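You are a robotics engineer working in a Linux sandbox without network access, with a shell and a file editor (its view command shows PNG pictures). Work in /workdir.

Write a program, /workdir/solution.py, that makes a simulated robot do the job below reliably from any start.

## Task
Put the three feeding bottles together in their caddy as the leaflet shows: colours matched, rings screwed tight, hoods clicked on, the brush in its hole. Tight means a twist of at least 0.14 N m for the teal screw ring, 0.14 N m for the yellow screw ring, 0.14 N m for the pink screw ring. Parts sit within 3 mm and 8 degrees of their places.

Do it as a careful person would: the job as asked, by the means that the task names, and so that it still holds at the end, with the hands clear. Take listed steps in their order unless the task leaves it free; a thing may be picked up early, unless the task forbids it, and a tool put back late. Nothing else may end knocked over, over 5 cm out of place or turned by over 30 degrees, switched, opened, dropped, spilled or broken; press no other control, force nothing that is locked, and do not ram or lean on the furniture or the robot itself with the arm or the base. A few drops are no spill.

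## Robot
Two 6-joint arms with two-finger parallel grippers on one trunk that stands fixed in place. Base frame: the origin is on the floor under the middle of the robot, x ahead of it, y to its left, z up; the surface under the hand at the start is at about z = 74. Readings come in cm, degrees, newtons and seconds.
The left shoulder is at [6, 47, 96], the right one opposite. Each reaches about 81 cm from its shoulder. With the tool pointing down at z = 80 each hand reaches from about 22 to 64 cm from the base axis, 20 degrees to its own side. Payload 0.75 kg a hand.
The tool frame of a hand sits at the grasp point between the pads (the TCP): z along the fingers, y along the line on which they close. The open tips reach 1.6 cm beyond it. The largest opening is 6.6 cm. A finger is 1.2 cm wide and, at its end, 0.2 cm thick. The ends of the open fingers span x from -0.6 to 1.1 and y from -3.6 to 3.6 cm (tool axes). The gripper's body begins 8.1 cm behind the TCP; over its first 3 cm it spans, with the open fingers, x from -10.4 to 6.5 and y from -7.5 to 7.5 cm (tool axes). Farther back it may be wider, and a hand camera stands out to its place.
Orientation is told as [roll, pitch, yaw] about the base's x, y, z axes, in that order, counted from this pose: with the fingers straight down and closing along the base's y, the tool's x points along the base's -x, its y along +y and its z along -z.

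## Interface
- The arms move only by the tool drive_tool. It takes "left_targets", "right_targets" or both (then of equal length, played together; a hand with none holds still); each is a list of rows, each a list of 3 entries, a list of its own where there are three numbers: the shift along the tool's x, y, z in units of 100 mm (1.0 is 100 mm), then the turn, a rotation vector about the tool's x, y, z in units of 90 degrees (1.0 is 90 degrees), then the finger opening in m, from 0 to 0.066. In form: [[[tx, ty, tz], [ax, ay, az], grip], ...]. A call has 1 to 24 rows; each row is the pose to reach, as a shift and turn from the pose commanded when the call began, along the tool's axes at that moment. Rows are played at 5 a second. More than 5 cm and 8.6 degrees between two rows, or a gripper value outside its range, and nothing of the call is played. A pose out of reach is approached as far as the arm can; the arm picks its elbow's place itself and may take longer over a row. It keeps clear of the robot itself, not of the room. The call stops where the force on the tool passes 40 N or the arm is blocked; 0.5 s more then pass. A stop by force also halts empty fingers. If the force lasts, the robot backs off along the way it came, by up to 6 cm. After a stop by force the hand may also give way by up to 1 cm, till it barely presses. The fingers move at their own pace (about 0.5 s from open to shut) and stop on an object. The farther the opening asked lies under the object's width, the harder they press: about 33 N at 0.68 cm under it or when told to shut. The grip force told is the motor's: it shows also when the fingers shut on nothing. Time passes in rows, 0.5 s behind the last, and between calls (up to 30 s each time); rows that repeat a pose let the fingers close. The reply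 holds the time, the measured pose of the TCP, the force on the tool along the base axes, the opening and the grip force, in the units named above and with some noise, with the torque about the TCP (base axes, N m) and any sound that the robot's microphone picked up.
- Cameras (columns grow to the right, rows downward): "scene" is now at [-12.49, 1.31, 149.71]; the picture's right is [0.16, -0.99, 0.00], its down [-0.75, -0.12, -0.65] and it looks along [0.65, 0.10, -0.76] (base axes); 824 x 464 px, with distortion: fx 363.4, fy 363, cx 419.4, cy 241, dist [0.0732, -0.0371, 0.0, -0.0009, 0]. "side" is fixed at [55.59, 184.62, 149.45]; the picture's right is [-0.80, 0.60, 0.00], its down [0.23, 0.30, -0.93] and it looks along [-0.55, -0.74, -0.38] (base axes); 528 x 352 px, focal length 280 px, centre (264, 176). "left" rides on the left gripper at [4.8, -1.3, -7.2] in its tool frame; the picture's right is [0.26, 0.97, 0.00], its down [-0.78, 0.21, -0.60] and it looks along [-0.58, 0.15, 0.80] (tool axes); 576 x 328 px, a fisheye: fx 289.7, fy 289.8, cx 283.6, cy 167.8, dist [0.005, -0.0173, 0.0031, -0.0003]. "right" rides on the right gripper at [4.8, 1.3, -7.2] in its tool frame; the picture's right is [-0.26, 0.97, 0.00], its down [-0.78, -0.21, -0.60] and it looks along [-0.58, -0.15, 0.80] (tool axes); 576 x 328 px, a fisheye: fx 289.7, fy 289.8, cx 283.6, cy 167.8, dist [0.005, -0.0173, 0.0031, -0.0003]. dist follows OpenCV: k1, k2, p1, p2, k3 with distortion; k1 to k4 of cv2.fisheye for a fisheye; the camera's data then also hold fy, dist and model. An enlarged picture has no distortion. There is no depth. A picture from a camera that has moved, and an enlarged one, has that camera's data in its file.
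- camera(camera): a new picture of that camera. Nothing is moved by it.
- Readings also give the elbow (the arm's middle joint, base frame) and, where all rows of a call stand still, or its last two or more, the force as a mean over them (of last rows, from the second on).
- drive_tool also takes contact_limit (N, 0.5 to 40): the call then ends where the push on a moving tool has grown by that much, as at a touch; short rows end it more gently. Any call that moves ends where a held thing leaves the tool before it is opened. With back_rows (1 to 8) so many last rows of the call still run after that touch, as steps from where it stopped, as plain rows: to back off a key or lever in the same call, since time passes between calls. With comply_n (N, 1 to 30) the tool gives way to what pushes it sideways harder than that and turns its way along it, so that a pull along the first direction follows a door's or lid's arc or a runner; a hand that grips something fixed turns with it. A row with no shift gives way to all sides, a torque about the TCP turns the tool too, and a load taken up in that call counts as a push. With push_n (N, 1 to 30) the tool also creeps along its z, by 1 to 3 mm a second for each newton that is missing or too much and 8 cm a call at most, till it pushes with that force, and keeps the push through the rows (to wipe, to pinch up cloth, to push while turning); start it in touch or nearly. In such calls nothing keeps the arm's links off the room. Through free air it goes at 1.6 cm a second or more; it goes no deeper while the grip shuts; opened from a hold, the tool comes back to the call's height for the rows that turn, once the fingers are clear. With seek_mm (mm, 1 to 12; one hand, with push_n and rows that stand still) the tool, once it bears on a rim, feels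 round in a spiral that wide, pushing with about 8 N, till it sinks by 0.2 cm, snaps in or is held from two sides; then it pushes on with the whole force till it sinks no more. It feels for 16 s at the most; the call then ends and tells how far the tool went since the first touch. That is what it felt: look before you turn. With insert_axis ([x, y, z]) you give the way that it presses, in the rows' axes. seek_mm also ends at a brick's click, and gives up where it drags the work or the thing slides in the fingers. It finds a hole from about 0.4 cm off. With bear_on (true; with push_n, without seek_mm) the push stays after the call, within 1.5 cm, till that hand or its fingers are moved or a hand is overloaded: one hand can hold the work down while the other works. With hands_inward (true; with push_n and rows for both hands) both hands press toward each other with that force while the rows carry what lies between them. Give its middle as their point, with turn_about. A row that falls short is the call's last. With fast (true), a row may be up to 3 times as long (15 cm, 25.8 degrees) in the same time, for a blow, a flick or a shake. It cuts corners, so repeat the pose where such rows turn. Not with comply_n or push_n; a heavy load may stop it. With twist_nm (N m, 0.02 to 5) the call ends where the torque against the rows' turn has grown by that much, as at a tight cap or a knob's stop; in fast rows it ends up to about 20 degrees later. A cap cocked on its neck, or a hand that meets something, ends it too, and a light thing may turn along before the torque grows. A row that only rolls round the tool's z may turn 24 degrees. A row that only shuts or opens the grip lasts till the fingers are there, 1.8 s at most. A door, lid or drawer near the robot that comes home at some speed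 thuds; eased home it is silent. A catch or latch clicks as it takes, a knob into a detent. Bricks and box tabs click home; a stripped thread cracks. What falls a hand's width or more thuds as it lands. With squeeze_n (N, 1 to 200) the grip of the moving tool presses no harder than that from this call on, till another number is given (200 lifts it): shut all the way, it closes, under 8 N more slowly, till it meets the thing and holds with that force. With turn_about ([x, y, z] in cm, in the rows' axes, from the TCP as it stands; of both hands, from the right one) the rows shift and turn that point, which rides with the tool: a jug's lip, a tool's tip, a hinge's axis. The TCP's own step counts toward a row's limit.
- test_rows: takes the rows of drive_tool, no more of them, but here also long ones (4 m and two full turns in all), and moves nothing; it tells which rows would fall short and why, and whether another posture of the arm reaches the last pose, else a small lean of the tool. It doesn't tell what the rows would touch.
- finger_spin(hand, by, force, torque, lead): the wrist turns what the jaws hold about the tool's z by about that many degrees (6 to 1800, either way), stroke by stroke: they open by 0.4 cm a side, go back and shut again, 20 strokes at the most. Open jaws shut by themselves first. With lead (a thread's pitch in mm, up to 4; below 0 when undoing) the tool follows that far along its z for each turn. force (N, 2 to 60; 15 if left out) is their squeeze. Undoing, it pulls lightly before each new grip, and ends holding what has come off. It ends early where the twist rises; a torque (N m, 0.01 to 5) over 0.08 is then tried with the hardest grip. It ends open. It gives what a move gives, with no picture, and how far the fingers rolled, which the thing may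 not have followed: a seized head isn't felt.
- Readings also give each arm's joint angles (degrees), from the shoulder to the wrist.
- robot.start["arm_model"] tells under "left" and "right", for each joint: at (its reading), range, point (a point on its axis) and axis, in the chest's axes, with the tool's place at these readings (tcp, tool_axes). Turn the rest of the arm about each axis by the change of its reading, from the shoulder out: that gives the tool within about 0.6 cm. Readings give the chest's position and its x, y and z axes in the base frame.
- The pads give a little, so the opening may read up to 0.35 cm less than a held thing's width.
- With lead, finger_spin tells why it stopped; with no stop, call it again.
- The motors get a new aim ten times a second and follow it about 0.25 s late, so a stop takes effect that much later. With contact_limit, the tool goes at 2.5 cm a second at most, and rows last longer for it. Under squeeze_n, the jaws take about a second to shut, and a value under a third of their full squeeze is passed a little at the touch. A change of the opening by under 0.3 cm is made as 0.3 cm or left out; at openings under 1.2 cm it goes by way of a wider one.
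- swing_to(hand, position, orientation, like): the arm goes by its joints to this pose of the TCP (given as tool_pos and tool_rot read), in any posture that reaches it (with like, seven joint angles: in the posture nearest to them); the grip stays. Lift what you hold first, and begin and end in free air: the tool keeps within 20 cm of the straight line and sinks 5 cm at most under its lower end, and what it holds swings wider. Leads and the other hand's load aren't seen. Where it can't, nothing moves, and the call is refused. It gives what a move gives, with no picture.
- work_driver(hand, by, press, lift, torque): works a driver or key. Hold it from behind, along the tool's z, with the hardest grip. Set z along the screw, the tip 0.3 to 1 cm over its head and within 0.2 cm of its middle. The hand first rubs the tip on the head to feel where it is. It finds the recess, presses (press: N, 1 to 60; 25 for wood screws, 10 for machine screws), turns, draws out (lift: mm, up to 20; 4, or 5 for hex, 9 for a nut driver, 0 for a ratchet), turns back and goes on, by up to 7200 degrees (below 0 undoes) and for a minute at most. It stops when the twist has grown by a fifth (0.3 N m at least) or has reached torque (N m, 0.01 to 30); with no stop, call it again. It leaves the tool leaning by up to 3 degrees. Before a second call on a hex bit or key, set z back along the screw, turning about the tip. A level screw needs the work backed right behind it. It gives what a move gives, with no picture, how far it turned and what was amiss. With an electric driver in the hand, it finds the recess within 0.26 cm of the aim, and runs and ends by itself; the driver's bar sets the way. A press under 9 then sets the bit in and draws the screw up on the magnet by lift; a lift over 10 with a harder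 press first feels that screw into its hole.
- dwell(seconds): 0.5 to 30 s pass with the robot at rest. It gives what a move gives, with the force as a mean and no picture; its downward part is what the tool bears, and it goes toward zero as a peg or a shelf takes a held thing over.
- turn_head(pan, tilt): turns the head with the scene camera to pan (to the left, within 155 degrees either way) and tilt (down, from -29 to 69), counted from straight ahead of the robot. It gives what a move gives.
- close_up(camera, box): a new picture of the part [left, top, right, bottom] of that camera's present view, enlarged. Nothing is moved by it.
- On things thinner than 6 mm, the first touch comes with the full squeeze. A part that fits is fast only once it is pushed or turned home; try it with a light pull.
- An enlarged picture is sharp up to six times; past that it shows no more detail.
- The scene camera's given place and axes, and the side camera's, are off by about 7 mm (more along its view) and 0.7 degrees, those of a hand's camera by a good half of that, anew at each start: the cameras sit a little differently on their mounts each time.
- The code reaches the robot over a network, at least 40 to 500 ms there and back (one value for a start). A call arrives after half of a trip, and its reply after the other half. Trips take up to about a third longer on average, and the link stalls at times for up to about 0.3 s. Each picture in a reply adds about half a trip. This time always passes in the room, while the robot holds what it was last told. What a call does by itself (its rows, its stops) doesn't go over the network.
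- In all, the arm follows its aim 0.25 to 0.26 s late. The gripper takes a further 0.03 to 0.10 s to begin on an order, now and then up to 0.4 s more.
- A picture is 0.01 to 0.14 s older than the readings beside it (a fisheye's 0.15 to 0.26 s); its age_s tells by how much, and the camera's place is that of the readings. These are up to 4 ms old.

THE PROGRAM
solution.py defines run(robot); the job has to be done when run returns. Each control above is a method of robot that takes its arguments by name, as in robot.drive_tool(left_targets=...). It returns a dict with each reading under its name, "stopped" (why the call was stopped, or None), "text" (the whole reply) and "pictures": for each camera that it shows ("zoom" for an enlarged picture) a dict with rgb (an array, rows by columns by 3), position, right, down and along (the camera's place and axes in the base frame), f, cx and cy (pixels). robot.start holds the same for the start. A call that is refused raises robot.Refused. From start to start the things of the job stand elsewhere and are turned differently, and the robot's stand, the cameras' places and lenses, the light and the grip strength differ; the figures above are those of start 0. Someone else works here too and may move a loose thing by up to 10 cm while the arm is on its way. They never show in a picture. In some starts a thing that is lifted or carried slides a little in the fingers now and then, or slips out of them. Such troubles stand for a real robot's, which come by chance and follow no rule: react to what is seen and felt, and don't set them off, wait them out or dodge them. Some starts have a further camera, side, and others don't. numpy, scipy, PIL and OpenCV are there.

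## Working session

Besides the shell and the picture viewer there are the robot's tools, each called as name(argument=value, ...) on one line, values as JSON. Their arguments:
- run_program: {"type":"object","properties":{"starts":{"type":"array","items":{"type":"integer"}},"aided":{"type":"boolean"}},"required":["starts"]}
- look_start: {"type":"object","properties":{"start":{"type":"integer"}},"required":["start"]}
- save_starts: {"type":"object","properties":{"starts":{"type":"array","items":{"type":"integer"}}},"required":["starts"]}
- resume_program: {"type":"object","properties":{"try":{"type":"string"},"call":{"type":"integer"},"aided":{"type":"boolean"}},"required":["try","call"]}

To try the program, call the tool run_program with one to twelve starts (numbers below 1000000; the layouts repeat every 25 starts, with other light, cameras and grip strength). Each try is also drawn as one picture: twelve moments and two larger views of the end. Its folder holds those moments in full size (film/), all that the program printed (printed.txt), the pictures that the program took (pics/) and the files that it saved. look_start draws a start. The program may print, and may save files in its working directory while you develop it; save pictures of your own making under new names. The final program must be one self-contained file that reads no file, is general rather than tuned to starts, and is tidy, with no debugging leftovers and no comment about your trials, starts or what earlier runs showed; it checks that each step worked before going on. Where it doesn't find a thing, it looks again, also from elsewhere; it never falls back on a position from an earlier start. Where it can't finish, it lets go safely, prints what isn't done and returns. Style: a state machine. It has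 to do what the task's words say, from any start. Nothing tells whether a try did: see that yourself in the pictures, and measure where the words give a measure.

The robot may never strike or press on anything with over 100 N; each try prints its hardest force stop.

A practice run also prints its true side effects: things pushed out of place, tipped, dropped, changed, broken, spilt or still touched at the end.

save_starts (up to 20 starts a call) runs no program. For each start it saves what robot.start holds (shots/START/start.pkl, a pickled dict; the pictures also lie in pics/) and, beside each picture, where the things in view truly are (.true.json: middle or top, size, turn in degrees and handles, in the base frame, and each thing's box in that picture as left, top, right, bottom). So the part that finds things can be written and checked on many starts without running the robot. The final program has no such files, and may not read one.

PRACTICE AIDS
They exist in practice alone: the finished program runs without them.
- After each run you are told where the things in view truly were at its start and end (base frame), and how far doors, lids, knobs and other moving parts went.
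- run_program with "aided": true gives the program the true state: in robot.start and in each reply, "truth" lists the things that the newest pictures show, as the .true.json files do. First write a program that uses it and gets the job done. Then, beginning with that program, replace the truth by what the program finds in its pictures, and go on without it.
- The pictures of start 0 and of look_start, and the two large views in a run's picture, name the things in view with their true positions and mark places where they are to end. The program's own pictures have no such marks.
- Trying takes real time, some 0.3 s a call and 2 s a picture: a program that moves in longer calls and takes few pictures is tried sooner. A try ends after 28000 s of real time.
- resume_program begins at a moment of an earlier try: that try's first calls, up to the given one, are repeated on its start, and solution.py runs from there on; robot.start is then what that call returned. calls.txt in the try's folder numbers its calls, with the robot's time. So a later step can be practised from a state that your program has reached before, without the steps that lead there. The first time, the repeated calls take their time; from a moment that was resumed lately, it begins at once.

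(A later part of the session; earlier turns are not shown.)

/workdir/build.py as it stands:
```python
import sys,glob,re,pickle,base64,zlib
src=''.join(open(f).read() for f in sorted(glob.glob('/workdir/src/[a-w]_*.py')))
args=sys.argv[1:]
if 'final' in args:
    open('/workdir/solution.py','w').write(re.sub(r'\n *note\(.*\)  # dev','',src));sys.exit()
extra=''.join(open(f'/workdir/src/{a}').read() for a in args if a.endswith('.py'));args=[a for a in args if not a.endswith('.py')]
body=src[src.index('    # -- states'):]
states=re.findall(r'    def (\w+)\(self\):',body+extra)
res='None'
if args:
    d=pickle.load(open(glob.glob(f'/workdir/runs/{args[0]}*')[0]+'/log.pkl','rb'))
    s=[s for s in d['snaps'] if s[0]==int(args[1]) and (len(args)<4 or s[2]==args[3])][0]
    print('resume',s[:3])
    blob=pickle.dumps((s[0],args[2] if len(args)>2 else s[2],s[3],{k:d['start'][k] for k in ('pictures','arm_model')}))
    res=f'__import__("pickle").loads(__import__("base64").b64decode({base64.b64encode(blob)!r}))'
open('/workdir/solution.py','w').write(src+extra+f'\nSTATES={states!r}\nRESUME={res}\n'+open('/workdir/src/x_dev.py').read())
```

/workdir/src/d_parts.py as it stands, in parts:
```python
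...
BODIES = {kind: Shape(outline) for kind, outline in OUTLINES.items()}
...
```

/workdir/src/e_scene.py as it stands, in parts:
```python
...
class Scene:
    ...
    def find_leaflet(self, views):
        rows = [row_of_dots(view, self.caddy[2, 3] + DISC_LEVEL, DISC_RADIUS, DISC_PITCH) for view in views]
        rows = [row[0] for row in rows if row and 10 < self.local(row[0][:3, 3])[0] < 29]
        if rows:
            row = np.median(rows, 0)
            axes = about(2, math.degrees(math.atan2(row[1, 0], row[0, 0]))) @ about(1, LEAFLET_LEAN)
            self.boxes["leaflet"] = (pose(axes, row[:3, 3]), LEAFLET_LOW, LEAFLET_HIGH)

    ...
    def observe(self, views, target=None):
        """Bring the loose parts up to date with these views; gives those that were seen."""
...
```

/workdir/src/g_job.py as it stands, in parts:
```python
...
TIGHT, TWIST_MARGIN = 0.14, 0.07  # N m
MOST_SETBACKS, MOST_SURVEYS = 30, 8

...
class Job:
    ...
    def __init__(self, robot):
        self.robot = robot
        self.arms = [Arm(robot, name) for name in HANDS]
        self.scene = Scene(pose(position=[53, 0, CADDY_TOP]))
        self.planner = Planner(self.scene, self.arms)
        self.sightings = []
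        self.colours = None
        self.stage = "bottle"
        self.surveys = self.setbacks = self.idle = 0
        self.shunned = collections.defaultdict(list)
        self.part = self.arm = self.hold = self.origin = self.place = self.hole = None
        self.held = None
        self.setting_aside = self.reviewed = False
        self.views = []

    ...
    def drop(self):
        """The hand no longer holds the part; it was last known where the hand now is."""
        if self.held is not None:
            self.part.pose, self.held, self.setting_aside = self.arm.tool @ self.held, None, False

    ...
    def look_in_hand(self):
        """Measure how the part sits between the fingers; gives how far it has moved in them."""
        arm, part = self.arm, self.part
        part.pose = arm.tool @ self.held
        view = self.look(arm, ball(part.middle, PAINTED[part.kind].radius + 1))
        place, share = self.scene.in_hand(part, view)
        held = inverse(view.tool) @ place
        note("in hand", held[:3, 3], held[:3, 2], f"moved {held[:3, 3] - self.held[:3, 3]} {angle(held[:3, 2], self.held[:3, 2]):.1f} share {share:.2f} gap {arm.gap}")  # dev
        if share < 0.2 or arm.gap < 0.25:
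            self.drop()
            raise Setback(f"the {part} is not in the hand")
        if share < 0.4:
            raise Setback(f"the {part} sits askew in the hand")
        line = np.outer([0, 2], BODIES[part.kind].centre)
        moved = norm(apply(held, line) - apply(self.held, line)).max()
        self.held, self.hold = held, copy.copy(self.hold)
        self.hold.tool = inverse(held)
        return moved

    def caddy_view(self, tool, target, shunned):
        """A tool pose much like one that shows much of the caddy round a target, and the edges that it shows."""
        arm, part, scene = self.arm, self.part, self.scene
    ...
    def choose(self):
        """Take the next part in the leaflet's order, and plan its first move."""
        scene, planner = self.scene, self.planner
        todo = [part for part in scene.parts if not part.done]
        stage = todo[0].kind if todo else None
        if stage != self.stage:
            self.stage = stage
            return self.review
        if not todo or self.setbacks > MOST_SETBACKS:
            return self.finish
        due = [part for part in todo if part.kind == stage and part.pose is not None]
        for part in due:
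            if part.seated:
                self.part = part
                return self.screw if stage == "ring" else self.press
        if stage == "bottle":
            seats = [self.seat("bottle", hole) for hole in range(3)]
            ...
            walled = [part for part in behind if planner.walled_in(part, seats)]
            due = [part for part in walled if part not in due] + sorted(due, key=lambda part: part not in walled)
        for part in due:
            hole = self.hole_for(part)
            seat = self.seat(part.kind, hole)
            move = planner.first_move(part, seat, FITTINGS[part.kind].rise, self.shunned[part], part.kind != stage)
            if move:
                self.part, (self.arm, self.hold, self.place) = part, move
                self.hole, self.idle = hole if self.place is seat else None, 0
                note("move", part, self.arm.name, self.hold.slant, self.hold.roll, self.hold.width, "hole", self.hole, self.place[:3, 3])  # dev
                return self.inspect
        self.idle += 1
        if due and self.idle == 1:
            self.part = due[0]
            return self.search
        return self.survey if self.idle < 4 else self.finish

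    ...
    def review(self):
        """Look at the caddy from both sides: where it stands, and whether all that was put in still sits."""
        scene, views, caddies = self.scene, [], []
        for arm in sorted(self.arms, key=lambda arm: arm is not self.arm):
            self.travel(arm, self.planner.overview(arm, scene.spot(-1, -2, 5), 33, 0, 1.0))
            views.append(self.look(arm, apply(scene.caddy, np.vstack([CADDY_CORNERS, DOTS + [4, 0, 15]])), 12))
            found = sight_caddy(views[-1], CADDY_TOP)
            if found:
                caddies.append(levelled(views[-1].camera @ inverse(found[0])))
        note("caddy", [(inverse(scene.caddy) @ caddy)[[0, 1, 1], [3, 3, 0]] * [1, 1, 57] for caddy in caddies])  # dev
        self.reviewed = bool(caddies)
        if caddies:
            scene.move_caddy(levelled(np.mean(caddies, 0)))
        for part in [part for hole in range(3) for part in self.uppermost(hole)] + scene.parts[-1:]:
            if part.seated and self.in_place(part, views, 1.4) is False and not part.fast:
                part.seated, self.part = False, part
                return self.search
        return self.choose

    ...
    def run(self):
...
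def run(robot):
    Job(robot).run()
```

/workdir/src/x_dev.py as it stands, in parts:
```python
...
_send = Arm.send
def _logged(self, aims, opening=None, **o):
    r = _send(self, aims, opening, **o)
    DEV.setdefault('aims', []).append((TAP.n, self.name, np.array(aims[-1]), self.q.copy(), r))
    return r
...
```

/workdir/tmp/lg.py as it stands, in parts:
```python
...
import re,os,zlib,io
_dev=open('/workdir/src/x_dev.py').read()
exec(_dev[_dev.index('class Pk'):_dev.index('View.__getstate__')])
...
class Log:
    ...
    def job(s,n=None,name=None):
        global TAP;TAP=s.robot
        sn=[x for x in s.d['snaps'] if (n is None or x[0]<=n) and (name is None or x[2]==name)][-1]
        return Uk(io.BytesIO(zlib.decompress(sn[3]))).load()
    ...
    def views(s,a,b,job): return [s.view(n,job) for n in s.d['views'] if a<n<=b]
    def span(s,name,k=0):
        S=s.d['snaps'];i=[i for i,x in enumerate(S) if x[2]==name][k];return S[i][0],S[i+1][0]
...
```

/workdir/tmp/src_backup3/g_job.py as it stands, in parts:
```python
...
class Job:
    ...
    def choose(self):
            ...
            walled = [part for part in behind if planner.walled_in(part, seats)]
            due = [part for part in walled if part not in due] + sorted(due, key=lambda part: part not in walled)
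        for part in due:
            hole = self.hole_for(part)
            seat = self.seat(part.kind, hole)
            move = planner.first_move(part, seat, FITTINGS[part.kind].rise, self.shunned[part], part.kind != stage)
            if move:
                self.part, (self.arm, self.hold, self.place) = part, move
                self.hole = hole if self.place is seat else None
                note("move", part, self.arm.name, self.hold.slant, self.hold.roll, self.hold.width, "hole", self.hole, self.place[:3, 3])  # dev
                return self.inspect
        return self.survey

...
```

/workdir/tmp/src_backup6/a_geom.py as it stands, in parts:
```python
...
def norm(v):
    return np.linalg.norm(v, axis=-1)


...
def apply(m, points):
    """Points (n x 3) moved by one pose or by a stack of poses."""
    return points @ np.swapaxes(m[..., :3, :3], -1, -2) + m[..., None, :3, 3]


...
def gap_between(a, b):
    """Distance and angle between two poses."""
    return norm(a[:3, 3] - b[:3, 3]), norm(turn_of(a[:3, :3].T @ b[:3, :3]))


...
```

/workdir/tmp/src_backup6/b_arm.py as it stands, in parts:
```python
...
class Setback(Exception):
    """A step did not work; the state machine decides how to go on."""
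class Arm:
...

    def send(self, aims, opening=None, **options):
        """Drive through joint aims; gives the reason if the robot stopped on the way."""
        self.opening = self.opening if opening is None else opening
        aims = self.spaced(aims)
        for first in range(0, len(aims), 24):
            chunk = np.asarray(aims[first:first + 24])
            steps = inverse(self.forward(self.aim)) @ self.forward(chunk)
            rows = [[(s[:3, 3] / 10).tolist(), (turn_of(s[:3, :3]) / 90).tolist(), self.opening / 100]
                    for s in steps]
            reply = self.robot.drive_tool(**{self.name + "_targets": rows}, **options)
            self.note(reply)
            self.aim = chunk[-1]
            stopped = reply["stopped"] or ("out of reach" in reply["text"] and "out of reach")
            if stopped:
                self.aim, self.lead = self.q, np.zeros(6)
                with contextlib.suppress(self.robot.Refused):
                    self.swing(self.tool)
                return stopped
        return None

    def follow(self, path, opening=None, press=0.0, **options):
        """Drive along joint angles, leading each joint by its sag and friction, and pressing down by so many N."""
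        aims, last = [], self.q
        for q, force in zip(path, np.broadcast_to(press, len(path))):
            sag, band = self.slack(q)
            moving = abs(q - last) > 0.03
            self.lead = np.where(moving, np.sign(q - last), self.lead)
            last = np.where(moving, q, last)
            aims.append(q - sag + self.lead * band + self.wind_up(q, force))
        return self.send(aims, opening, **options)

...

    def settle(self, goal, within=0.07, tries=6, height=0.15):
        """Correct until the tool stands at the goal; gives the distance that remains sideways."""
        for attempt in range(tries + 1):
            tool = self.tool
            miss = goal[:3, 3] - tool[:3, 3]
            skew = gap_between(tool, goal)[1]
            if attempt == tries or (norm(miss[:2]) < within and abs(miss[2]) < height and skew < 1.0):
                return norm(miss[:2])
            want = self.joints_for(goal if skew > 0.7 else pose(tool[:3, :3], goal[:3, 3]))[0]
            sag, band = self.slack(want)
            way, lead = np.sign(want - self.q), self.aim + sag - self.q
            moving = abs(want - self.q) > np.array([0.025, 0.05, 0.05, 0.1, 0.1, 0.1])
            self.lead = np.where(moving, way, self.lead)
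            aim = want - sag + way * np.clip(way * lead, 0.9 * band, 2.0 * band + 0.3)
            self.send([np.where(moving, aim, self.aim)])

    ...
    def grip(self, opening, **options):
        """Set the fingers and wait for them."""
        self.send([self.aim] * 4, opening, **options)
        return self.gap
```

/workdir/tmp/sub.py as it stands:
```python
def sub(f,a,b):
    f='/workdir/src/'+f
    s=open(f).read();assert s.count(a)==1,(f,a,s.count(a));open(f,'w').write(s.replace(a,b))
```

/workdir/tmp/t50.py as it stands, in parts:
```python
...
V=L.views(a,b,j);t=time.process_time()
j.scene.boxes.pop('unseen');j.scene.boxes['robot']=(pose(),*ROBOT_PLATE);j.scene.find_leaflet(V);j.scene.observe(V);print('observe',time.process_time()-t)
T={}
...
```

```bash
cd /workdir/tmp; python3 - <<'E'
from sub import sub
sub('b_arm.py','''    def settle(self, goal, within=0.07, tries=6, height=0.15):
        """Correct until the tool stands at the goal; gives the distance that remains sideways."""
        for attempt in range(tries + 1):
            tool = self.tool
            miss = goal[:3, 3] - tool[:3, 3]
            skew = gap_between(tool, goal)[1]
            if attempt == tries or (norm(miss[:2]) < within and abs(miss[2]) < height and skew < 1.0):
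                return norm(miss[:2])
''','''    def settle(self, goal, within, tries):
        """Correct a few times, till the tool stands at the goal."""
        for _ in range(tries):
            tool = self.tool
            miss = goal[:3, 3] - tool[:3, 3]
            skew = gap_between(tool, goal)[1]
            if norm(miss[:2]) < within and abs(miss[2]) < 0.15 and skew < 1.0:
                break
''')
sub('b_arm.py','''    def send(self, aims, opening=None, **options):
        """Drive through joint aims; gives the reason if the robot stopped on the way."""
        self.opening = self.opening if opening is None else opening
''','''    def send(self, aims, **options):
        """Drive through joint aims; gives the reason if the robot stopped on the way."""
''')
sub('b_arm.py','def follow(self, path, opening=None, press=0.0, **options):','def follow(self, path, press=0.0, **options):')
sub('b_arm.py','return self.send(aims, opening, **options)','return self.send(aims, **options)')
sub('b_arm.py','''        self.send([self.aim] * 4, opening, **options)
''','''        self.opening = opening
        self.send([self.aim] * 4, **options)
''')
sub('x_dev.py','''def _logged(self, aims, opening=None, **o):
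    r = _send(self, aims, opening, **o)''','''def _logged(self, aims, **o):
    r = _send(self, aims, **o)''')
sub('g_job.py','''        if share < 0.2 or arm.gap < 0.25:
            self.drop()
            raise Setback(f"the {part} is not in the hand")
        if share < 0.4:
            raise Setback(f"the {part} sits askew in the hand")
        line = np.outer([0, 2], BODIES[part.kind].centre)
        moved = norm(apply(held, line) - apply(self.held, line)).max()
''','''        line = np.outer([0, 2], BODIES[part.kind].centre)
        moved = norm(apply(held, line) - apply(self.held, line)).max()
        if share < 0.2 or arm.gap < 0.25 or (moved > 1.5 and arm.reply[arm.name + "_grasp_force"] < 0.4):
            self.drop()
            raise Setback(f"the {part} is not in the hand")
        if share < 0.4:
            raise Setback(f"the {part} sits askew in the hand")
''')
sub('g_job.py','''                part.seated, self.part = False, part
                return self.search
''','''                part.seated, self.part = False, part
                raise Setback(f"the {part} has come out of its place")
''')
sub('g_job.py','MOST_SETBACKS, MOST_SURVEYS = 30, 8','MOST_SETBACKS, MOST_SURVEYS, MOST_MOVES = 30, 8, 70')
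sub('g_job.py','self.surveys = self.setbacks = self.idle = 0','self.surveys = self.setbacks = self.moves = self.idle = 0')
sub('g_job.py','if not todo or self.setbacks > MOST_SETBACKS:','if not todo or self.setbacks > MOST_SETBACKS or self.moves > MOST_MOVES:')
sub('g_job.py','''                self.hole, self.idle = hole if self.place is seat else None, 0
''','''                self.hole = hole if self.place is seat else None
                self.moves, self.idle = self.moves + 1, 0
''')
E
export OMP_NUM_THREADS=1 OPENBLAS_NUM_THREADS=1; cat > t59.py <<'E'
from lg import *
import cProfile,pstats
L=Log(26,84);a,b=L.span('survey');j=L.job(a,'survey');V=L.views(a,b,j);j.scene.boxes.pop('unseen');j.scene.find_leaflet(V)
cProfile.run('j.scene.observe(V)','p.out');pstats.Stats('p.out').sort_stats('cumtime').print_stats(28)
E
python3 t59.py | cut -c1-150
```

```text
Fri Dec 25 15:22:09 2026    p.out

         15293940 function calls (15293906 primitive calls) in 40.811 seconds

   Ordered by: cumulative time
   List reduced from 252 to 28 due to restriction <28>

   ncalls  tottime  percall  cumtime  percall filename:lineno(function)
        1    0.000    0.000   40.811   40.811 {built-in method builtins.exec}
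        1    0.000    0.000   40.811   40.811 <string>:1(<module>)
        1    0.000    0.000   40.811   40.811 lib:1240(observe)
        6    0.000    0.000   40.811    6.802 lib:1218(search)
        6    0.005    0.001   40.808    6.801 lib:1201(candidates)
      305    0.006    0.000   24.140    0.079 lib:1191(judged)
     2352    1.398    0.001   21.247    0.009 lib:808(fit_shape)
    12260    3.544    0.000   18.542    0.002 lib:721(graze)
       83    0.050    0.001   16.110    0.194 lib:1167(guesses)
      305    0.521    0.002   15.862    0.052 lib:1114(agreement)
    22579    0.691    0.000   10.734    0.000 lib:843(passing)
    73748    2.471    0.000   10.668    0.000 lib:716(distance)
      305    0.007    0.000    7.806    0.026 lib:856(refined)
    73748    5.909    0.000    5.909    0.000 {built-in method scipy.ndimage._nd_image.geometric_transform}
     2611    0.539    0.000    4.219    0.002 lib:1022(hidden)
   308625    2.805    0.000    2.805    0.000 {method 'reduce' of 'numpy.ufunc' objects}
    12358    0.102    0.000    2.745    0.000 {built-in method builtins.sum}
    14417    0.866    0.000    2.648    0.000 lib:39(turn_of)
    36780    0.430    0.000    2.633    0.000 lib:732(<genexpr>)
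     5574    0.768    0.000    2.452    0.000 lib:753(graze)
      388    0.321    0.001    2.168    0.006 lib:828(edge_rays)
    60461    0.115    0.000    1.621    0.000 lib:26(norm)
    53554    0.468    0.000    1.439    0.000 lib:21(unit)
```

```bash
cd /workdir; python3 build.py; (for i in $(seq 1 90); do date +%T; free -m | sed -n 2p; sleep 10; done > tmp/mem.txt 2>&1 &) ; sleep 1
```

```text
(no output)
```

run_program(starts=[109,110,79,80,81,83,90,91,92,96,97,98], aided=true)

```text
start 109: the program ran to its end; ended at 2088 s after 1155 calls; force stops 0; side effects: none; picture: runs/027_start109/film.png
truly, at the start (base frame, cm): teal feeding bottle middle [49.2, 38.5, 79.4], turned 180.0 degrees; vent tube middle [40.2, 4.0, 76.3], turned 165.0 degrees; bottle teat middle [43.2, 11.9, 77.0], turned 4.0 degrees; yellow feeding bottle middle [62.0, 24.5, 80.4], turned -161.0 degrees; vent tube middle [43.7, 30.4, 76.3], turned 131.0 degrees; bottle teat middle [30.2, 25.1, 76.6], turned -89.0 degrees; pink feeding bottle middle [34.6, 43.5, 76.6], turned -3.0 degrees; vent tube middle [68.1, 32.8, 77.7], turned -98.0 degrees; bottle teat middle [43.8, -2.5, 77.0], turned -42.0 degrees; teat brush middle [38.5, -13.0, 80.9], turned -90.0 degrees; teal screw ring middle [62.7, -6.9, 76.3], turned 135.0 degrees; teal teat hood middle [51.7, -34.5, 77.1], turned -126.0 degrees; yellow screw ring middle [34.4, -40.1, 75.3], turned -102.0 degrees; yellow teat hood middle [43.0, -41.2, 76.1], turned 148.0 degrees; pink screw ring middle [35.9, -6.9, 76.3], turned -166.0 degrees; pink teat hood middle [63.1, -34.6, 77.1], turned -87.0 degrees
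truly, at the end (base frame, cm): teal feeding bottle middle [53.4, 10.5, 81.1], turned 160.0 degrees; vent tube middle [53.6, -6.4, 84.0], turned 56.0 degrees; bottle teat middle [53.5, 10.5, 88.8], turned -144.0 degrees; yellow feeding bottle middle [53.5, 2.1, 81.1], turned -10.0 degrees; vent tube middle [53.6, 2.1, 84.0], turned -123.0 degrees; bottle teat middle [53.6, 2.1, 88.8], turned -114.0 degrees; pink feeding bottle middle [53.6, -6.4, 81.1], turned -147.0 degrees; vent tube middle [53.4, 10.5, 84.0], turned 83.0 degrees; bottle teat middle [53.6, -6.4, 88.8], turned -82.0 degrees; teat brush middle [53.6, -13.1, 81.6], turned 18.0 degrees; teal screw ring middle [53.4, 10.5, 86.7], turned -77.0 degrees; teal teat hood middle [53.4, 10.5, 89.4], turned 163.0 degrees; yellow screw ring middle [53.5, 2.1, 86.7], turned -111.0 degrees; yellow teat hood middle [53.5, 2.1, 89.4], turned -22.0 degrees; pink screw ring middle [53.6, -6.4, 86.7], turned -90.0 degrees; pink teat hood middle [53.6, -6.4, 89.4], turned -64.0 degrees
Setback: the teal ring is not where it was
The three bottles and the brush are in the caddy.
calls 1155 time 2088 cpu 158 views 207 rss 266

start 110: the program ran to its end; ended at 2211 s after 1083 calls; force stops 0; side effects: none; picture: runs/027_start110/film.png
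truly, at the start (base frame, cm): teal feeding bottle middle [43.2, 19.9, 80.4], turned -44.0 degrees; vent tube middle [33.1, -5.7, 75.7], turned -86.0 degrees; bottle teat middle [44.1, -9.6, 77.0], turned -9.0 degrees; yellow feeding bottle middle [58.2, 45.0, 76.7], turned -4.0 degrees; vent tube middle [48.9, 38.1, 77.7], turned -46.0 degrees; bottle teat middle [38.8, -26.0, 77.0], turned -171.0 degrees; pink feeding bottle middle [32.9, 33.1, 80.4], turned 115.0 degrees; vent tube middle [62.0, -1.1, 76.3], turned 35.0 degrees; bottle teat middle [30.0, 13.6, 76.6], turned 16.0 degrees; teat brush middle [38.5, -13.0, 80.9], turned -90.0 degrees; teal screw ring middle [66.3, -33.0, 75.9], turned -135.0 degrees; teal teat hood middle [45.0, -40.4, 76.1], turned -5.0 degrees; yellow screw ring middle [35.2, -39.8, 75.3], turned 32.0 degrees; yellow teat hood middle [29.3, -22.5, 76.6], turned -44.0 degrees; pink screw ring middle [55.3, -40.2, 75.3], turned -151.0 degrees; pink teat hood middle [57.3, -28.2, 77.1], turned 6.0 degrees
truly, at the end (base frame, cm): teal feeding bottle middle [53.7, 10.4, 81.1], turned -11.0 degrees; vent tube middle [53.6, 1.9, 84.0], turned 14.0 degrees; bottle teat middle [53.6, -6.6, 88.8], turned 83.0 degrees; yellow feeding bottle middle [53.6, 1.9, 81.1], turned 149.0 degrees; vent tube middle [53.7, 10.4, 84.0], turned 77.0 degrees; bottle teat middle [53.6, 1.9, 88.8], turned -38.0 degrees; pink feeding bottle middle [53.5, -6.7, 81.1], turned 87.0 degrees; vent tube middle [53.6, -6.6, 84.0], turned -70.0 degrees; bottle teat middle [53.7, 10.4, 88.8], turned 58.0 degrees; teat brush middle [53.5, -13.3, 81.6], turned 31.0 degrees; teal screw ring middle [53.7, 10.4, 86.7], turned 80.0 degrees; teal teat hood middle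 [53.7, 10.4, 89.4], turned -86.0 degrees; yellow screw ring middle [53.6, 1.9, 86.7], turned 103.0 degrees; yellow teat hood middle [53.6, 1.9, 89.4], turned -168.0 degrees; pink screw ring middle [53.5, -6.7, 86.7], turned -116.0 degrees; pink teat hood middle [53.5, -6.7, 89.4], turned 20.0 degrees
Setback: the purple vent is not where it was
The three bottles and the brush are in the caddy.
calls 1083 time 2211 cpu 167 views 193 rss 266

start 79: the program ran to its end; ended at 1950 s after 1102 calls; force stops 0; side effects: none; picture: runs/027_start79/film.png
truly, at the start (base frame, cm): teal feeding bottle middle [45.6, 38.0, 80.4], turned 2.0 degrees; vent tube middle [36.7, 42.8, 77.7], turned 151.0 degrees; bottle teat middle [30.1, -0.7, 76.6], turned 108.0 degrees; yellow feeding bottle middle [74.5, 30.0, 76.6], turned -95.0 degrees; vent tube middle [45.6, 31.1, 76.3], turned -84.0 degrees; bottle teat middle [42.9, 13.3, 77.0], turned 162.0 degrees; pink feeding bottle middle [32.2, 29.9, 80.4], turned -14.0 degrees; vent tube middle [62.8, 13.6, 76.3], turned 151.0 degrees; bottle teat middle [32.6, -21.1, 77.0], turned 9.0 degrees; teat brush middle [38.5, -8.0, 80.9], turned -90.0 degrees; teal screw ring middle [66.4, -29.3, 75.9], turned 172.0 degrees; teal teat hood middle [39.0, -34.3, 76.1], turned 39.0 degrees; yellow screw ring middle [34.0, -14.4, 76.3], turned -90.0 degrees; yellow teat hood middle [48.9, -31.2, 77.1], turned 101.0 degrees; pink screw ring middle [40.3, -2.1, 76.3], turned -76.0 degrees; pink teat hood middle [65.3, -21.2, 76.9], turned 170.0 degrees
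truly, at the end (base frame, cm): teal feeding bottle middle [53.6, 15.3, 81.1], turned -11.0 degrees; vent tube middle [53.6, -1.6, 84.0], turned -153.0 degrees; yellow feeding bottle middle [53.5, 6.9, 81.1], turned 165.0 degrees; vent tube middle [53.6, 15.3, 84.0], turned -58.0 degrees; bottle teat middle [53.6, 15.3, 88.8], turned -28.0 degrees; pink feeding bottle middle [53.5, -1.6, 81.1], turned 117.0 degrees; vent tube middle [53.5, 6.9, 84.0], turned -38.0 degrees; teat brush middle [53.5, -8.2, 81.6], turned 148.0 degrees; teal screw ring middle [53.6, 15.3, 86.7], turned 36.0 degrees; teal teat hood middle [53.6, 15.3, 89.4], turned -130.0 degrees; yellow screw ring middle [53.5, 6.9, 86.7], turned 106.0 degrees; yellow teat hood middle [53.5, 6.9, 89.4], turned 6.0 degrees; pink screw ring middle [53.5, -1.6, 86.7], turned 152.0 degrees; pink teat hood middle [53.5, -1.6, 89.4], turned -162.0 degrees
Setback: the pink ring is not where it was
The three bottles and the brush are in the caddy.
calls 1102 time 1950 cpu 143 views 198 rss 266

start 80: the program ran to its end; ended at 1926 s after 1096 calls; force stops 0; side effects: none; picture: runs/027_start80/film.png
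truly, at the start (base frame, cm): teal feeding bottle middle [51.1, 18.9, 80.4], turned 141.0 degrees; vent tube middle [30.6, 1.2, 75.7], turned 100.0 degrees; bottle teat middle [40.9, -0.5, 77.0], turned -13.0 degrees; yellow feeding bottle middle [72.4, 35.6, 76.7], turned -67.0 degrees; vent tube middle [30.2, 22.7, 77.7], turned -34.0 degrees; bottle teat middle [46.1, -34.2, 77.0], turned 2.0 degrees; pink feeding bottle middle [42.4, 7.9, 80.4], turned 39.0 degrees; vent tube middle [58.3, 30.9, 75.8], turned -21.0 degrees; bottle teat middle [31.6, -26.5, 77.0], turned 134.0 degrees; teat brush middle [38.5, -18.0, 80.9], turned -90.0 degrees; teal screw ring middle [55.8, -26.5, 76.3], turned 47.0 degrees; teal teat hood middle [41.3, -44.7, 76.1], turned 114.0 degrees; yellow screw ring middle [38.6, -34.0, 76.3], turned 11.0 degrees; yellow teat hood middle [29.2, -11.4, 76.5], turned 68.0 degrees; pink screw ring middle [54.7, -45.0, 75.3], turned -63.0 degrees; pink teat hood middle [68.3, -36.9, 76.1], turned -90.0 degrees
truly, at the end (base frame, cm): teal feeding bottle middle [53.6, 5.4, 81.1], turned 66.0 degrees; vent tube middle [53.7, -3.1, 84.0], turned 136.0 degrees; bottle teat middle [53.6, 5.4, 88.8], turned -157.0 degrees; yellow feeding bottle middle [53.6, -3.1, 81.1], turned -171.0 degrees; vent tube middle [53.6, 5.4, 84.0], turned -38.0 degrees; bottle teat middle [53.6, -11.5, 88.8], turned 148.0 degrees; pink feeding bottle middle [53.6, -11.6, 81.1], turned -59.0 degrees; vent tube middle [53.7, -11.6, 84.0], turned -36.0 degrees; bottle teat middle [53.7, -3.1, 88.8], turned -79.0 degrees; teat brush middle [53.6, -18.2, 81.6], turned 46.0 degrees; teal screw ring middle [53.6, 5.4, 86.7], turned 139.0 degrees; teal teat hood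 middle [53.6, 5.4, 89.4], turned 35.0 degrees; yellow screw ring middle [53.6, -3.1, 86.7], turned 179.0 degrees; yellow teat hood middle [53.6, -3.1, 89.4], turned 143.0 degrees; pink screw ring middle [53.6, -11.6, 86.7], turned 13.0 degrees; pink teat hood middle [53.6, -11.6, 89.4], turned -69.0 degrees
Setback: the teal ring is not where it was
Setback: there is no room for the right hand at the yellow hood
The three bottles and the brush are in the caddy.
calls 1096 time 1926 cpu 151 views 196 rss 266

start 81: the program ran to its end; ended at 2428 s after 1323 calls; force stops 0; side effects: none; picture: runs/027_start81/film.png
truly, at the start (base frame, cm): teal feeding bottle middle [48.0, 31.0, 80.4], turned -90.0 degrees; vent tube middle [35.6, 18.6, 76.3], turned -120.0 degrees; bottle teat middle [34.0, 5.9, 77.0], turned 153.0 degrees; yellow feeding bottle middle [61.1, 30.1, 80.4], turned -45.0 degrees; vent tube middle [43.7, 7.4, 76.3], turned 100.0 degrees; bottle teat middle [43.0, 19.3, 77.0], turned -90.0 degrees; pink feeding bottle middle [55.6, 40.8, 79.4], turned -39.0 degrees; vent tube middle [62.8, 10.6, 76.3], turned 164.0 degrees; bottle teat middle [34.7, -2.8, 77.0], turned -180.0 degrees; teat brush middle [38.5, -13.0, 80.9], turned -90.0 degrees; teal screw ring middle [63.5, -17.0, 76.3], turned 87.0 degrees; teal teat hood middle [31.7, -36.0, 76.7], turned -67.0 degrees; yellow screw ring middle [30.6, -21.9, 76.1], turned 164.0 degrees; yellow teat hood middle [45.7, -39.3, 76.1], turned 21.0 degrees; pink screw ring middle [40.8, -22.6, 76.3], turned 101.0 degrees; pink teat hood middle [59.2, -24.8, 77.1], turned 67.0 degrees
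truly, at the end (base frame, cm): teal feeding bottle middle [53.5, 10.3, 81.1], turned -156.0 degrees; vent tube middle [53.5, 10.2, 84.0], turned 136.0 degrees; bottle teat middle [53.6, 2.0, 88.8], turned -39.0 degrees; yellow feeding bottle middle [53.6, 1.9, 81.1], turned 56.0 degrees; vent tube middle [53.6, -6.6, 84.0], turned -171.0 degrees; bottle teat middle [53.6, 10.3, 88.8], turned -63.0 degrees; pink feeding bottle middle [53.5, -6.6, 81.1], turned -171.0 degrees; vent tube middle [53.6, 1.9, 84.0], turned -91.0 degrees; bottle teat middle [53.6, -6.5, 88.8], turned -23.0 degrees; teat brush middle [53.5, -13.2, 81.6], turned 23.0 degrees; teal screw ring middle [53.5, 10.3, 86.7], turned -75.0 degrees; teal teat hood middle [53.5, 10.3, 89.4], turned 107.0 degrees; yellow screw ring middle [53.6, 1.9, 86.7], turned 172.0 degrees; yellow teat hood middle [53.6, 1.9, 89.4], turned -141.0 degrees; pink screw ring middle [53.5, -6.6, 86.7], turned 40.0 degrees; pink teat hood middle [53.5, -6.6, 89.4], turned 82.0 degrees
Setback: the left arm was stopped: stopped in row 4 (left hand): the held thing left the tool; the commanded pose is now the measured one
Setback: the tan teat is not in the hand
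Setback: there is no room for the right hand at the yellow hood
The three bottles and the brush are in the caddy.
calls 1323 time 2428 cpu 162 views 227 rss 266

start 83: the program ran to its end; ended at 1932 s after 1123 calls; force stops 0; side effects: none; picture: runs/027_start83/film.png
truly, at the start (base frame, cm): teal feeding bottle middle [42.6, 38.2, 79.4], turned 54.0 degrees; vent tube middle [30.4, 12.0, 75.7], turned 126.0 degrees; bottle teat middle [41.8, 23.9, 77.0], turned -50.0 degrees; yellow feeding bottle middle [71.7, 25.6, 76.6], turned -90.0 degrees; vent tube middle [44.1, 0.4, 76.3], turned 175.0 degrees; bottle teat middle [44.1, -9.6, 77.0], turned 53.0 degrees; pink feeding bottle middle [33.1, 35.2, 80.4], turned 87.0 degrees; vent tube middle [66.1, 33.3, 77.7], turned 154.0 degrees; bottle teat middle [43.9, 9.3, 77.0], turned 71.0 degrees; teat brush middle [38.5, -13.0, 80.9], turned -90.0 degrees; teal screw ring middle [57.4, -22.7, 76.3], turned -11.0 degrees; teal teat hood middle [30.3, -26.2, 76.8], turned -71.0 degrees; yellow screw ring middle [30.6, 1.8, 76.1], turned -38.0 degrees; yellow teat hood middle [43.9, -32.9, 77.1], turned -5.0 degrees; pink screw ring middle [31.6, -34.2, 76.3], turned -86.0 degrees; pink teat hood middle [67.0, -28.5, 76.6], turned 3.0 degrees
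truly, at the end (base frame, cm): teal feeding bottle middle [53.6, 10.4, 81.1], turned 99.0 degrees; vent tube middle [53.6, 10.3, 84.0], turned -82.0 degrees; bottle teat middle [53.6, 10.3, 88.8], turned -52.0 degrees; yellow feeding bottle middle [53.5, 1.9, 81.1], turned -111.0 degrees; vent tube middle [53.6, 1.8, 84.0], turned 24.0 degrees; bottle teat middle [53.6, -6.6, 88.8], turned 88.0 degrees; pink feeding bottle middle [53.6, -6.6, 81.1], turned 100.0 degrees; vent tube middle [53.6, -6.6, 84.0], turned -163.0 degrees; bottle teat middle [53.5, 1.9, 88.8], turned -34.0 degrees; teat brush middle [53.5, -13.2, 81.6], turned 130.0 degrees; teal screw ring middle [53.6, 10.4, 86.7], turned -101.0 degrees; teal teat hood middle [53.6, 10.4, 89.4], turned 176.0 degrees; yellow screw ring middle [53.5, 1.9, 86.7], turned -12.0 degrees; yellow teat hood middle [53.5, 1.9, 89.4], turned -139.0 degrees; pink screw ring middle [53.6, -6.6, 86.7], turned -48.0 degrees; pink teat hood middle [53.6, -6.6, 89.4], turned 30.0 degrees
The three bottles and the brush are in the caddy.
calls 1123 time 1932 cpu 158 views 201 rss 266

start 90: the program ran to its end; ended at 2042 s after 1153 calls; force stops 1, the hardest at 40 N; side effects: none; picture: runs/027_start90/film.png
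truly, at the start (base frame, cm): teal feeding bottle middle [31.9, 33.8, 80.4], turned 157.0 degrees; vent tube middle [41.3, 21.7, 76.3], turned -35.0 degrees; bottle teat middle [33.3, 22.8, 77.0], turned -116.0 degrees; yellow feeding bottle middle [58.7, 26.9, 80.4], turned 82.0 degrees; vent tube middle [42.2, 37.9, 77.7], turned -46.0 degrees; bottle teat middle [47.4, -25.4, 77.0], turned 166.0 degrees; pink feeding bottle middle [39.8, 9.5, 80.4], turned 38.0 degrees; vent tube middle [67.5, 30.2, 77.7], turned 111.0 degrees; bottle teat middle [29.8, -2.5, 76.5], turned -15.0 degrees; teat brush middle [38.5, -13.0, 80.9], turned -90.0 degrees; teal screw ring middle [62.7, -5.4, 76.3], turned 43.0 degrees; teal teat hood middle [35.5, -36.3, 77.1], turned -57.0 degrees; yellow screw ring middle [39.7, -4.6, 76.3], turned 43.0 degrees; yellow teat hood middle [37.3, -25.1, 77.1], turned 0.0 degrees; pink screw ring middle [30.6, -14.1, 76.1], turned -93.0 degrees; pink teat hood middle [59.3, -35.7, 77.1], turned -54.0 degrees
truly, at the end (base frame, cm): teal feeding bottle middle [53.7, 10.4, 81.1], turned 173.0 degrees; vent tube middle [53.6, -6.6, 84.0], turned 78.0 degrees; bottle teat middle [53.8, 10.4, 88.8], turned 21.0 degrees; yellow feeding bottle middle [53.7, 1.9, 81.1], turned -82.0 degrees; vent tube middle [53.8, 10.5, 84.0], turned -58.0 degrees; bottle teat middle [53.6, -6.6, 88.8], turned 86.0 degrees; pink feeding bottle middle [53.7, -6.5, 81.1], turned 99.0 degrees; vent tube middle [53.7, 1.9, 84.0], turned -75.0 degrees; bottle teat middle [53.8, 1.9, 88.8], turned -40.0 degrees; teat brush middle [53.6, -13.2, 81.6], turned 28.0 degrees; teal screw ring middle [53.7, 10.4, 86.7], turned -147.0 degrees; teal teat hood middle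 [53.7, 10.4, 89.4], turned 159.0 degrees; yellow screw ring middle [53.7, 1.9, 86.7], turned -111.0 degrees; yellow teat hood middle [53.7, 1.9, 89.4], turned -144.0 degrees; pink screw ring middle [53.7, -6.5, 86.7], turned -142.0 degrees; pink teat hood middle [53.7, -6.5, 89.4], turned -29.0 degrees
Setback: the right arm was stopped: stopped in row 7 (right hand): the held thing left the tool; the commanded pose is now the measured one
Setback: there is no room for the left hand at the tan teat
Setback: row 1 steps farther than a row can; nothing moved
Setback: the right arm was stopped: stopped in row 4 (right hand): the force on the tool passed its limit at 40 N (the readings are from after the stop); the commanded pose is now the measured one
The three bottles and the brush are in the caddy.
calls 1153 time 2042 cpu 124 views 198 rss 266

start 91: the program ran to its end; ended at 1977 s after 1056 calls; force stops 0; side effects: none; picture: runs/027_start91/film.png
truly, at the start (base frame, cm): teal feeding bottle middle [58.3, 44.6, 76.6], turned 177.0 degrees; vent tube middle [41.8, 15.2, 76.3], turned 177.0 degrees; bottle teat middle [31.9, 1.3, 77.0], turned 28.0 degrees; yellow feeding bottle middle [73.8, 33.1, 76.6], turned 94.0 degrees; vent tube middle [42.8, 37.8, 77.7], turned -42.0 degrees; bottle teat middle [38.9, -24.0, 77.0], turned 118.0 degrees; pink feeding bottle middle [34.5, 9.8, 80.4], turned 36.0 degrees; vent tube middle [56.7, 24.1, 76.3], turned -179.0 degrees; bottle teat middle [33.9, 18.9, 77.0], turned 41.0 degrees; teat brush middle [38.5, -13.0, 80.9], turned -90.0 degrees; teal screw ring middle [67.6, -27.2, 75.3], turned -163.0 degrees; teal teat hood middle [38.4, -38.4, 76.7], turned 128.0 degrees; yellow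 screw ring middle [31.9, -9.8, 76.3], turned 66.0 degrees; yellow teat hood middle [52.3, -33.0, 77.1], turned 135.0 degrees; pink screw ring middle [45.8, -20.4, 76.3], turned 80.0 degrees; pink teat hood middle [65.0, -37.2, 76.6], turned -171.0 degrees
truly, at the end (base frame, cm): teal feeding bottle middle [53.6, 10.5, 81.1], turned 56.0 degrees; vent tube middle [53.6, 1.9, 84.0], turned -35.0 degrees; bottle teat middle [53.6, 2.0, 88.8], turned -78.0 degrees; yellow feeding bottle middle [53.6, 2.0, 81.1], turned 77.0 degrees; vent tube middle [53.6, 10.5, 84.0], turned 12.0 degrees; bottle teat middle [53.6, -6.6, 88.8], turned -128.0 degrees; pink feeding bottle middle [53.6, -6.6, 81.1], turned -34.0 degrees; vent tube middle [53.6, -6.6, 84.0], turned 12.0 degrees; bottle teat middle [53.6, 10.5, 88.8], turned 161.0 degrees; teat brush middle [53.5, -13.3, 81.6], turned 22.0 degrees; teal screw ring middle [53.6, 10.5, 86.7], turned 119.0 degrees; teal teat hood middle [53.6, 10.5, 89.4], turned -35.0 degrees; yellow screw ring middle [53.6, 2.0, 86.7], turned -21.0 degrees; yellow teat hood middle [53.6, 2.0, 89.4], turned -74.0 degrees; pink screw ring middle [53.6, -6.6, 86.7], turned -160.0 degrees; pink teat hood middle [53.6, -6.6, 89.4], turned -86.0 degrees
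The three bottles and the brush are in the caddy.
calls 1056 time 1976 cpu 138 views 192 rss 266

start 92: the program ran to its end; ended at 1951 s after 1131 calls; force stops 0; side effects: none; picture: runs/027_start92/film.png
truly, at the start (base frame, cm): teal feeding bottle middle [42.0, 43.4, 79.4], turned 174.0 degrees; vent tube middle [30.9, 29.0, 77.7], turned 1.0 degrees; bottle teat middle [30.3, 36.7, 76.7], turned 98.0 degrees; yellow feeding bottle middle [60.4, 38.4, 80.4], turned 83.0 degrees; vent tube middle [47.2, 31.5, 76.3], turned -113.0 degrees; bottle teat middle [33.1, -8.8, 77.0], turned 124.0 degrees; pink feeding bottle middle [38.7, 33.6, 80.4], turned 119.0 degrees; vent tube middle [56.1, 29.3, 76.3], turned 176.0 degrees; bottle teat middle [35.3, 0.1, 77.0], turned 20.0 degrees; teat brush middle [38.5, -8.0, 80.9], turned -90.0 degrees; teal screw ring middle [58.7, -28.6, 76.3], turned 129.0 degrees; teal teat hood middle [36.3, -36.8, 76.1], turned -103.0 degrees; yellow screw ring middle [37.0, 15.4, 76.3], turned -34.0 degrees; yellow teat hood middle [50.4, -29.5, 77.1], turned 26.0 degrees; pink screw ring middle [48.0, -18.0, 76.3], turned -90.0 degrees; pink teat hood middle [67.2, -22.6, 76.1], turned -89.0 degrees
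truly, at the end (base frame, cm): teal feeding bottle middle [53.5, 15.3, 81.1], turned -160.0 degrees; vent tube middle [53.6, 15.3, 84.0], turned 62.0 degrees; bottle teat middle [53.6, 15.3, 88.8], turned -155.0 degrees; yellow feeding bottle middle [53.5, 6.9, 81.1], turned 29.0 degrees; vent tube middle [53.5, 7.0, 84.0], turned -61.0 degrees; bottle teat middle [53.5, -1.7, 88.8], turned 76.0 degrees; pink feeding bottle middle [53.5, -1.7, 81.1], turned 165.0 degrees; vent tube middle [53.5, -1.7, 84.0], turned -82.0 degrees; bottle teat middle [53.5, 7.0, 88.8], turned -51.0 degrees; teat brush middle [53.4, -8.3, 81.6], turned -6.0 degrees; teal screw ring middle [53.5, 15.3, 86.7], turned -36.0 degrees; teal teat hood middle [53.5, 15.3, 89.4], turned 99.0 degrees; yellow screw ring middle [53.5, 6.9, 86.7], turned 43.0 degrees; yellow teat hood middle [53.5, 6.9, 89.4], turned 169.0 degrees; pink screw ring middle [53.5, -1.7, 86.7], turned 149.0 degrees; pink teat hood middle [53.5, -1.7, 89.4], turned -68.0 degrees
Setback: the tan teat is not in the hand
Setback: the orange brush is not where it was
Setback: the orange brush is not where it was
Setback: the orange brush is not where it was
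The three bottles and the brush are in the caddy.
calls 1131 time 1951 cpu 122 views 205 rss 266

start 96: the program ran to its end; ended at 2015 s after 1058 calls; force stops 0; side effects: none; picture: runs/027_start96/film.png
truly, at the start (base frame, cm): teal feeding bottle middle [45.1, 33.5, 80.4], turned -173.0 degrees; vent tube middle [46.3, 44.7, 77.7], turned -42.0 degrees; bottle teat middle [42.4, 20.6, 77.0], turned 1.0 degrees; yellow feeding bottle middle [57.7, 48.7, 76.6], turned -177.0 degrees; vent tube middle [42.3, 11.2, 76.3], turned 93.0 degrees; bottle teat middle [30.4, 8.3, 76.7], turned -78.0 degrees; pink feeding bottle middle [35.0, 38.6, 80.4], turned -112.0 degrees; vent tube middle [65.8, 30.4, 77.7], turned -152.0 degrees; bottle teat middle [33.3, 25.5, 77.0], turned 99.0 degrees; teat brush middle [38.5, -8.0, 80.9], turned -90.0 degrees; teal screw ring middle [62.4, -9.6, 76.3], turned -114.0 degrees; teal teat hood middle [59.7, -35.9, 76.1], turned 61.0 degrees; yellow screw ring middle [49.0, -34.2, 75.3], turned 176.0 degrees; yellow teat hood middle [29.5, -27.7, 76.6], turned 37.0 degrees; pink screw ring middle [50.5, -16.7, 76.3], turned -94.0 degrees; pink teat hood middle [65.3, -22.2, 76.9], turned -119.0 degrees
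truly, at the end (base frame, cm): teal feeding bottle middle [53.6, 15.2, 81.1], turned -58.0 degrees; vent tube middle [53.6, 15.1, 84.0], turned 54.0 degrees; bottle teat middle [53.6, 15.1, 88.8], turned 70.0 degrees; yellow feeding bottle middle [53.6, 6.9, 81.1], turned 52.0 degrees; vent tube middle [53.6, -1.7, 84.0], turned -129.0 degrees; bottle teat middle [53.6, -1.7, 88.8], turned 64.0 degrees; pink feeding bottle middle [53.6, -1.6, 81.1], turned -82.0 degrees; vent tube middle [53.6, 6.9, 84.0], turned 68.0 degrees; bottle teat middle [53.6, 6.9, 88.8], turned 100.0 degrees; teat brush middle [53.5, -8.3, 81.6], turned 0.0 degrees; teal screw ring middle [53.6, 15.2, 86.7], turned 166.0 degrees; teal teat hood middle [53.6, 15.2, 89.4], turned 112.0 degrees; yellow screw ring middle [53.6, 6.9, 86.7], turned -137.0 degrees; yellow teat hood middle [53.6, 6.9, 89.4], turned -79.0 degrees; pink screw ring middle [53.6, -1.6, 86.7], turned 134.0 degrees; pink teat hood middle [53.6, -1.6, 89.4], turned -91.0 degrees
Setback: there is no room for the left hand at the yellow bottle
Setback: the right arm was stopped: stopped in row 7 (right hand): the held thing left the tool; the commanded pose is now the measured one
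The three bottles and the brush are in the caddy.
calls 1058 time 2015 cpu 126 views 196 rss 266

start 97: the program ran to its end; ended at 2162 s after 1196 calls; force stops 0; side effects: none; picture: runs/027_start97/film.png
truly, at the start (base frame, cm): teal feeding bottle middle [48.9, 28.8, 80.4], turned -10.0 degrees; vent tube middle [31.0, 6.9, 77.7], turned 33.0 degrees; bottle teat middle [38.5, 7.5, 77.0], turned -90.0 degrees; yellow feeding bottle middle [73.1, 26.4, 76.6], turned -86.0 degrees; vent tube middle [38.8, 15.6, 76.3], turned -67.0 degrees; bottle teat middle [40.3, 23.0, 77.0], turned 179.0 degrees; pink feeding bottle middle [36.8, 34.0, 79.4], turned 99.0 degrees; vent tube middle [61.6, -5.6, 76.3], turned -4.0 degrees; bottle teat middle [51.1, 18.8, 77.0], turned 63.0 degrees; teat brush middle [38.5, -18.0, 80.9], turned -90.0 degrees; teal screw ring middle [66.8, -39.7, 75.9], turned 24.0 degrees; teal teat hood middle [33.6, -33.5, 77.1], turned -83.0 degrees; yellow screw ring middle [42.3, -46.6, 75.3], turned -10.0 degrees; yellow teat hood middle [52.4, -37.2, 77.1], turned -177.0 degrees; pink screw ring middle [43.9, -29.6, 76.3], turned -7.0 degrees; pink teat hood middle [62.8, -23.9, 77.1], turned -13.0 degrees
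truly, at the end (base frame, cm): teal feeding bottle middle [53.4, 5.3, 81.1], turned 98.0 degrees; vent tube middle [53.5, 5.4, 84.0], turned -61.0 degrees; bottle teat middle [53.4, 5.3, 88.8], turned 168.0 degrees; yellow feeding bottle middle [53.6, -3.1, 81.1], turned -129.0 degrees; vent tube middle [53.6, -11.6, 84.0], turned -30.0 degrees; bottle teat middle [53.5, -3.1, 88.8], turned -125.0 degrees; pink feeding bottle middle [53.6, -11.6, 81.1], turned 128.0 degrees; vent tube middle [53.6, -3.1, 84.0], turned 5.0 degrees; bottle teat middle [53.7, -11.5, 88.8], turned 24.0 degrees; teat brush middle [53.5, -18.3, 81.6], turned 49.0 degrees; teal screw ring middle [53.4, 5.3, 86.7], turned -56.0 degrees; teal teat hood middle [53.4, 5.3, 89.4], turned 152.0 degrees; yellow screw ring middle [53.6, -3.1, 86.7], turned 89.0 degrees; yellow teat hood middle [53.6, -3.1, 89.4], turned -146.0 degrees; pink screw ring middle [53.6, -11.6, 86.7], turned 85.0 degrees; pink teat hood middle [53.6, -11.6, 89.4], turned 0.0 degrees
Setback: the yellow ring is not where it was
The three bottles and the brush are in the caddy.
calls 1196 time 2162 cpu 152 views 211 rss 266

start 98: the program ran to its end; ended at 2238 s after 1173 calls; force stops 0; side effects: none; picture: runs/027_start98/film.png
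truly, at the start (base frame, cm): teal feeding bottle middle [53.0, 41.0, 80.4], turned -90.0 degrees; vent tube middle [36.4, 33.9, 75.8], turned 157.0 degrees; bottle teat middle [43.6, 41.3, 77.0], turned -24.0 degrees; yellow feeding bottle middle [66.8, 45.4, 80.4], turned -162.0 degrees; vent tube middle [37.9, 45.8, 75.3], turned 43.0 degrees; bottle teat middle [35.3, 23.8, 76.7], turned -5.0 degrees; pink feeding bottle middle [57.4, 49.9, 79.4], turned -23.0 degrees; vent tube middle [63.6, 35.8, 76.3], turned 71.0 degrees; bottle teat middle [47.4, 5.0, 77.0], turned -122.0 degrees; teat brush middle [43.5, -3.0, 80.9], turned -90.0 degrees; teal screw ring middle [66.1, -11.5, 76.3], turned -33.0 degrees; teal teat hood middle [54.5, -23.4, 77.1], turned 143.0 degrees; yellow screw ring middle [46.3, -31.2, 75.3], turned -69.0 degrees; yellow teat hood middle [42.9, -12.0, 77.1], turned -82.0 degrees; pink screw ring middle [51.2, -11.0, 76.3], turned -67.0 degrees; pink teat hood middle [68.5, -23.2, 77.1], turned 63.0 degrees
truly, at the end (base frame, cm): teal feeding bottle middle [58.5, 20.3, 81.1], turned 101.0 degrees; vent tube middle [58.5, 20.2, 84.0], turned 21.0 degrees; bottle teat middle [58.5, 20.3, 88.8], turned 142.0 degrees; yellow feeding bottle middle [58.5, 11.8, 81.1], turned 53.0 degrees; vent tube middle [58.5, 3.3, 84.0], turned 155.0 degrees; bottle teat middle [58.5, 11.8, 88.8], turned -21.0 degrees; pink feeding bottle middle [58.5, 3.3, 81.1], turned 177.0 degrees; vent tube middle [58.5, 11.7, 84.0], turned -129.0 degrees; bottle teat middle [58.6, 3.4, 88.8], turned -175.0 degrees; teat brush middle [58.4, -3.3, 81.6], turned -98.0 degrees; teal screw ring middle [58.5, 20.3, 86.7], turned -42.0 degrees; teal teat hood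 middle [58.5, 20.3, 89.4], turned -149.0 degrees; yellow screw ring middle [58.5, 11.8, 86.7], turned 128.0 degrees; yellow teat hood middle [58.5, 11.8, 89.4], turned -27.0 degrees; pink screw ring middle [58.5, 3.3, 86.7], turned -55.0 degrees; pink teat hood middle [58.5, 3.3, 89.4], turned 52.0 degrees
Setback: the left arm was stopped: stopped in row 14 (left hand): the held thing left the tool; the commanded pose is now the measured one
The three bottles and the brush are in the caddy.
calls 1173 time 2238 cpu 130 views 209 rss 266
```

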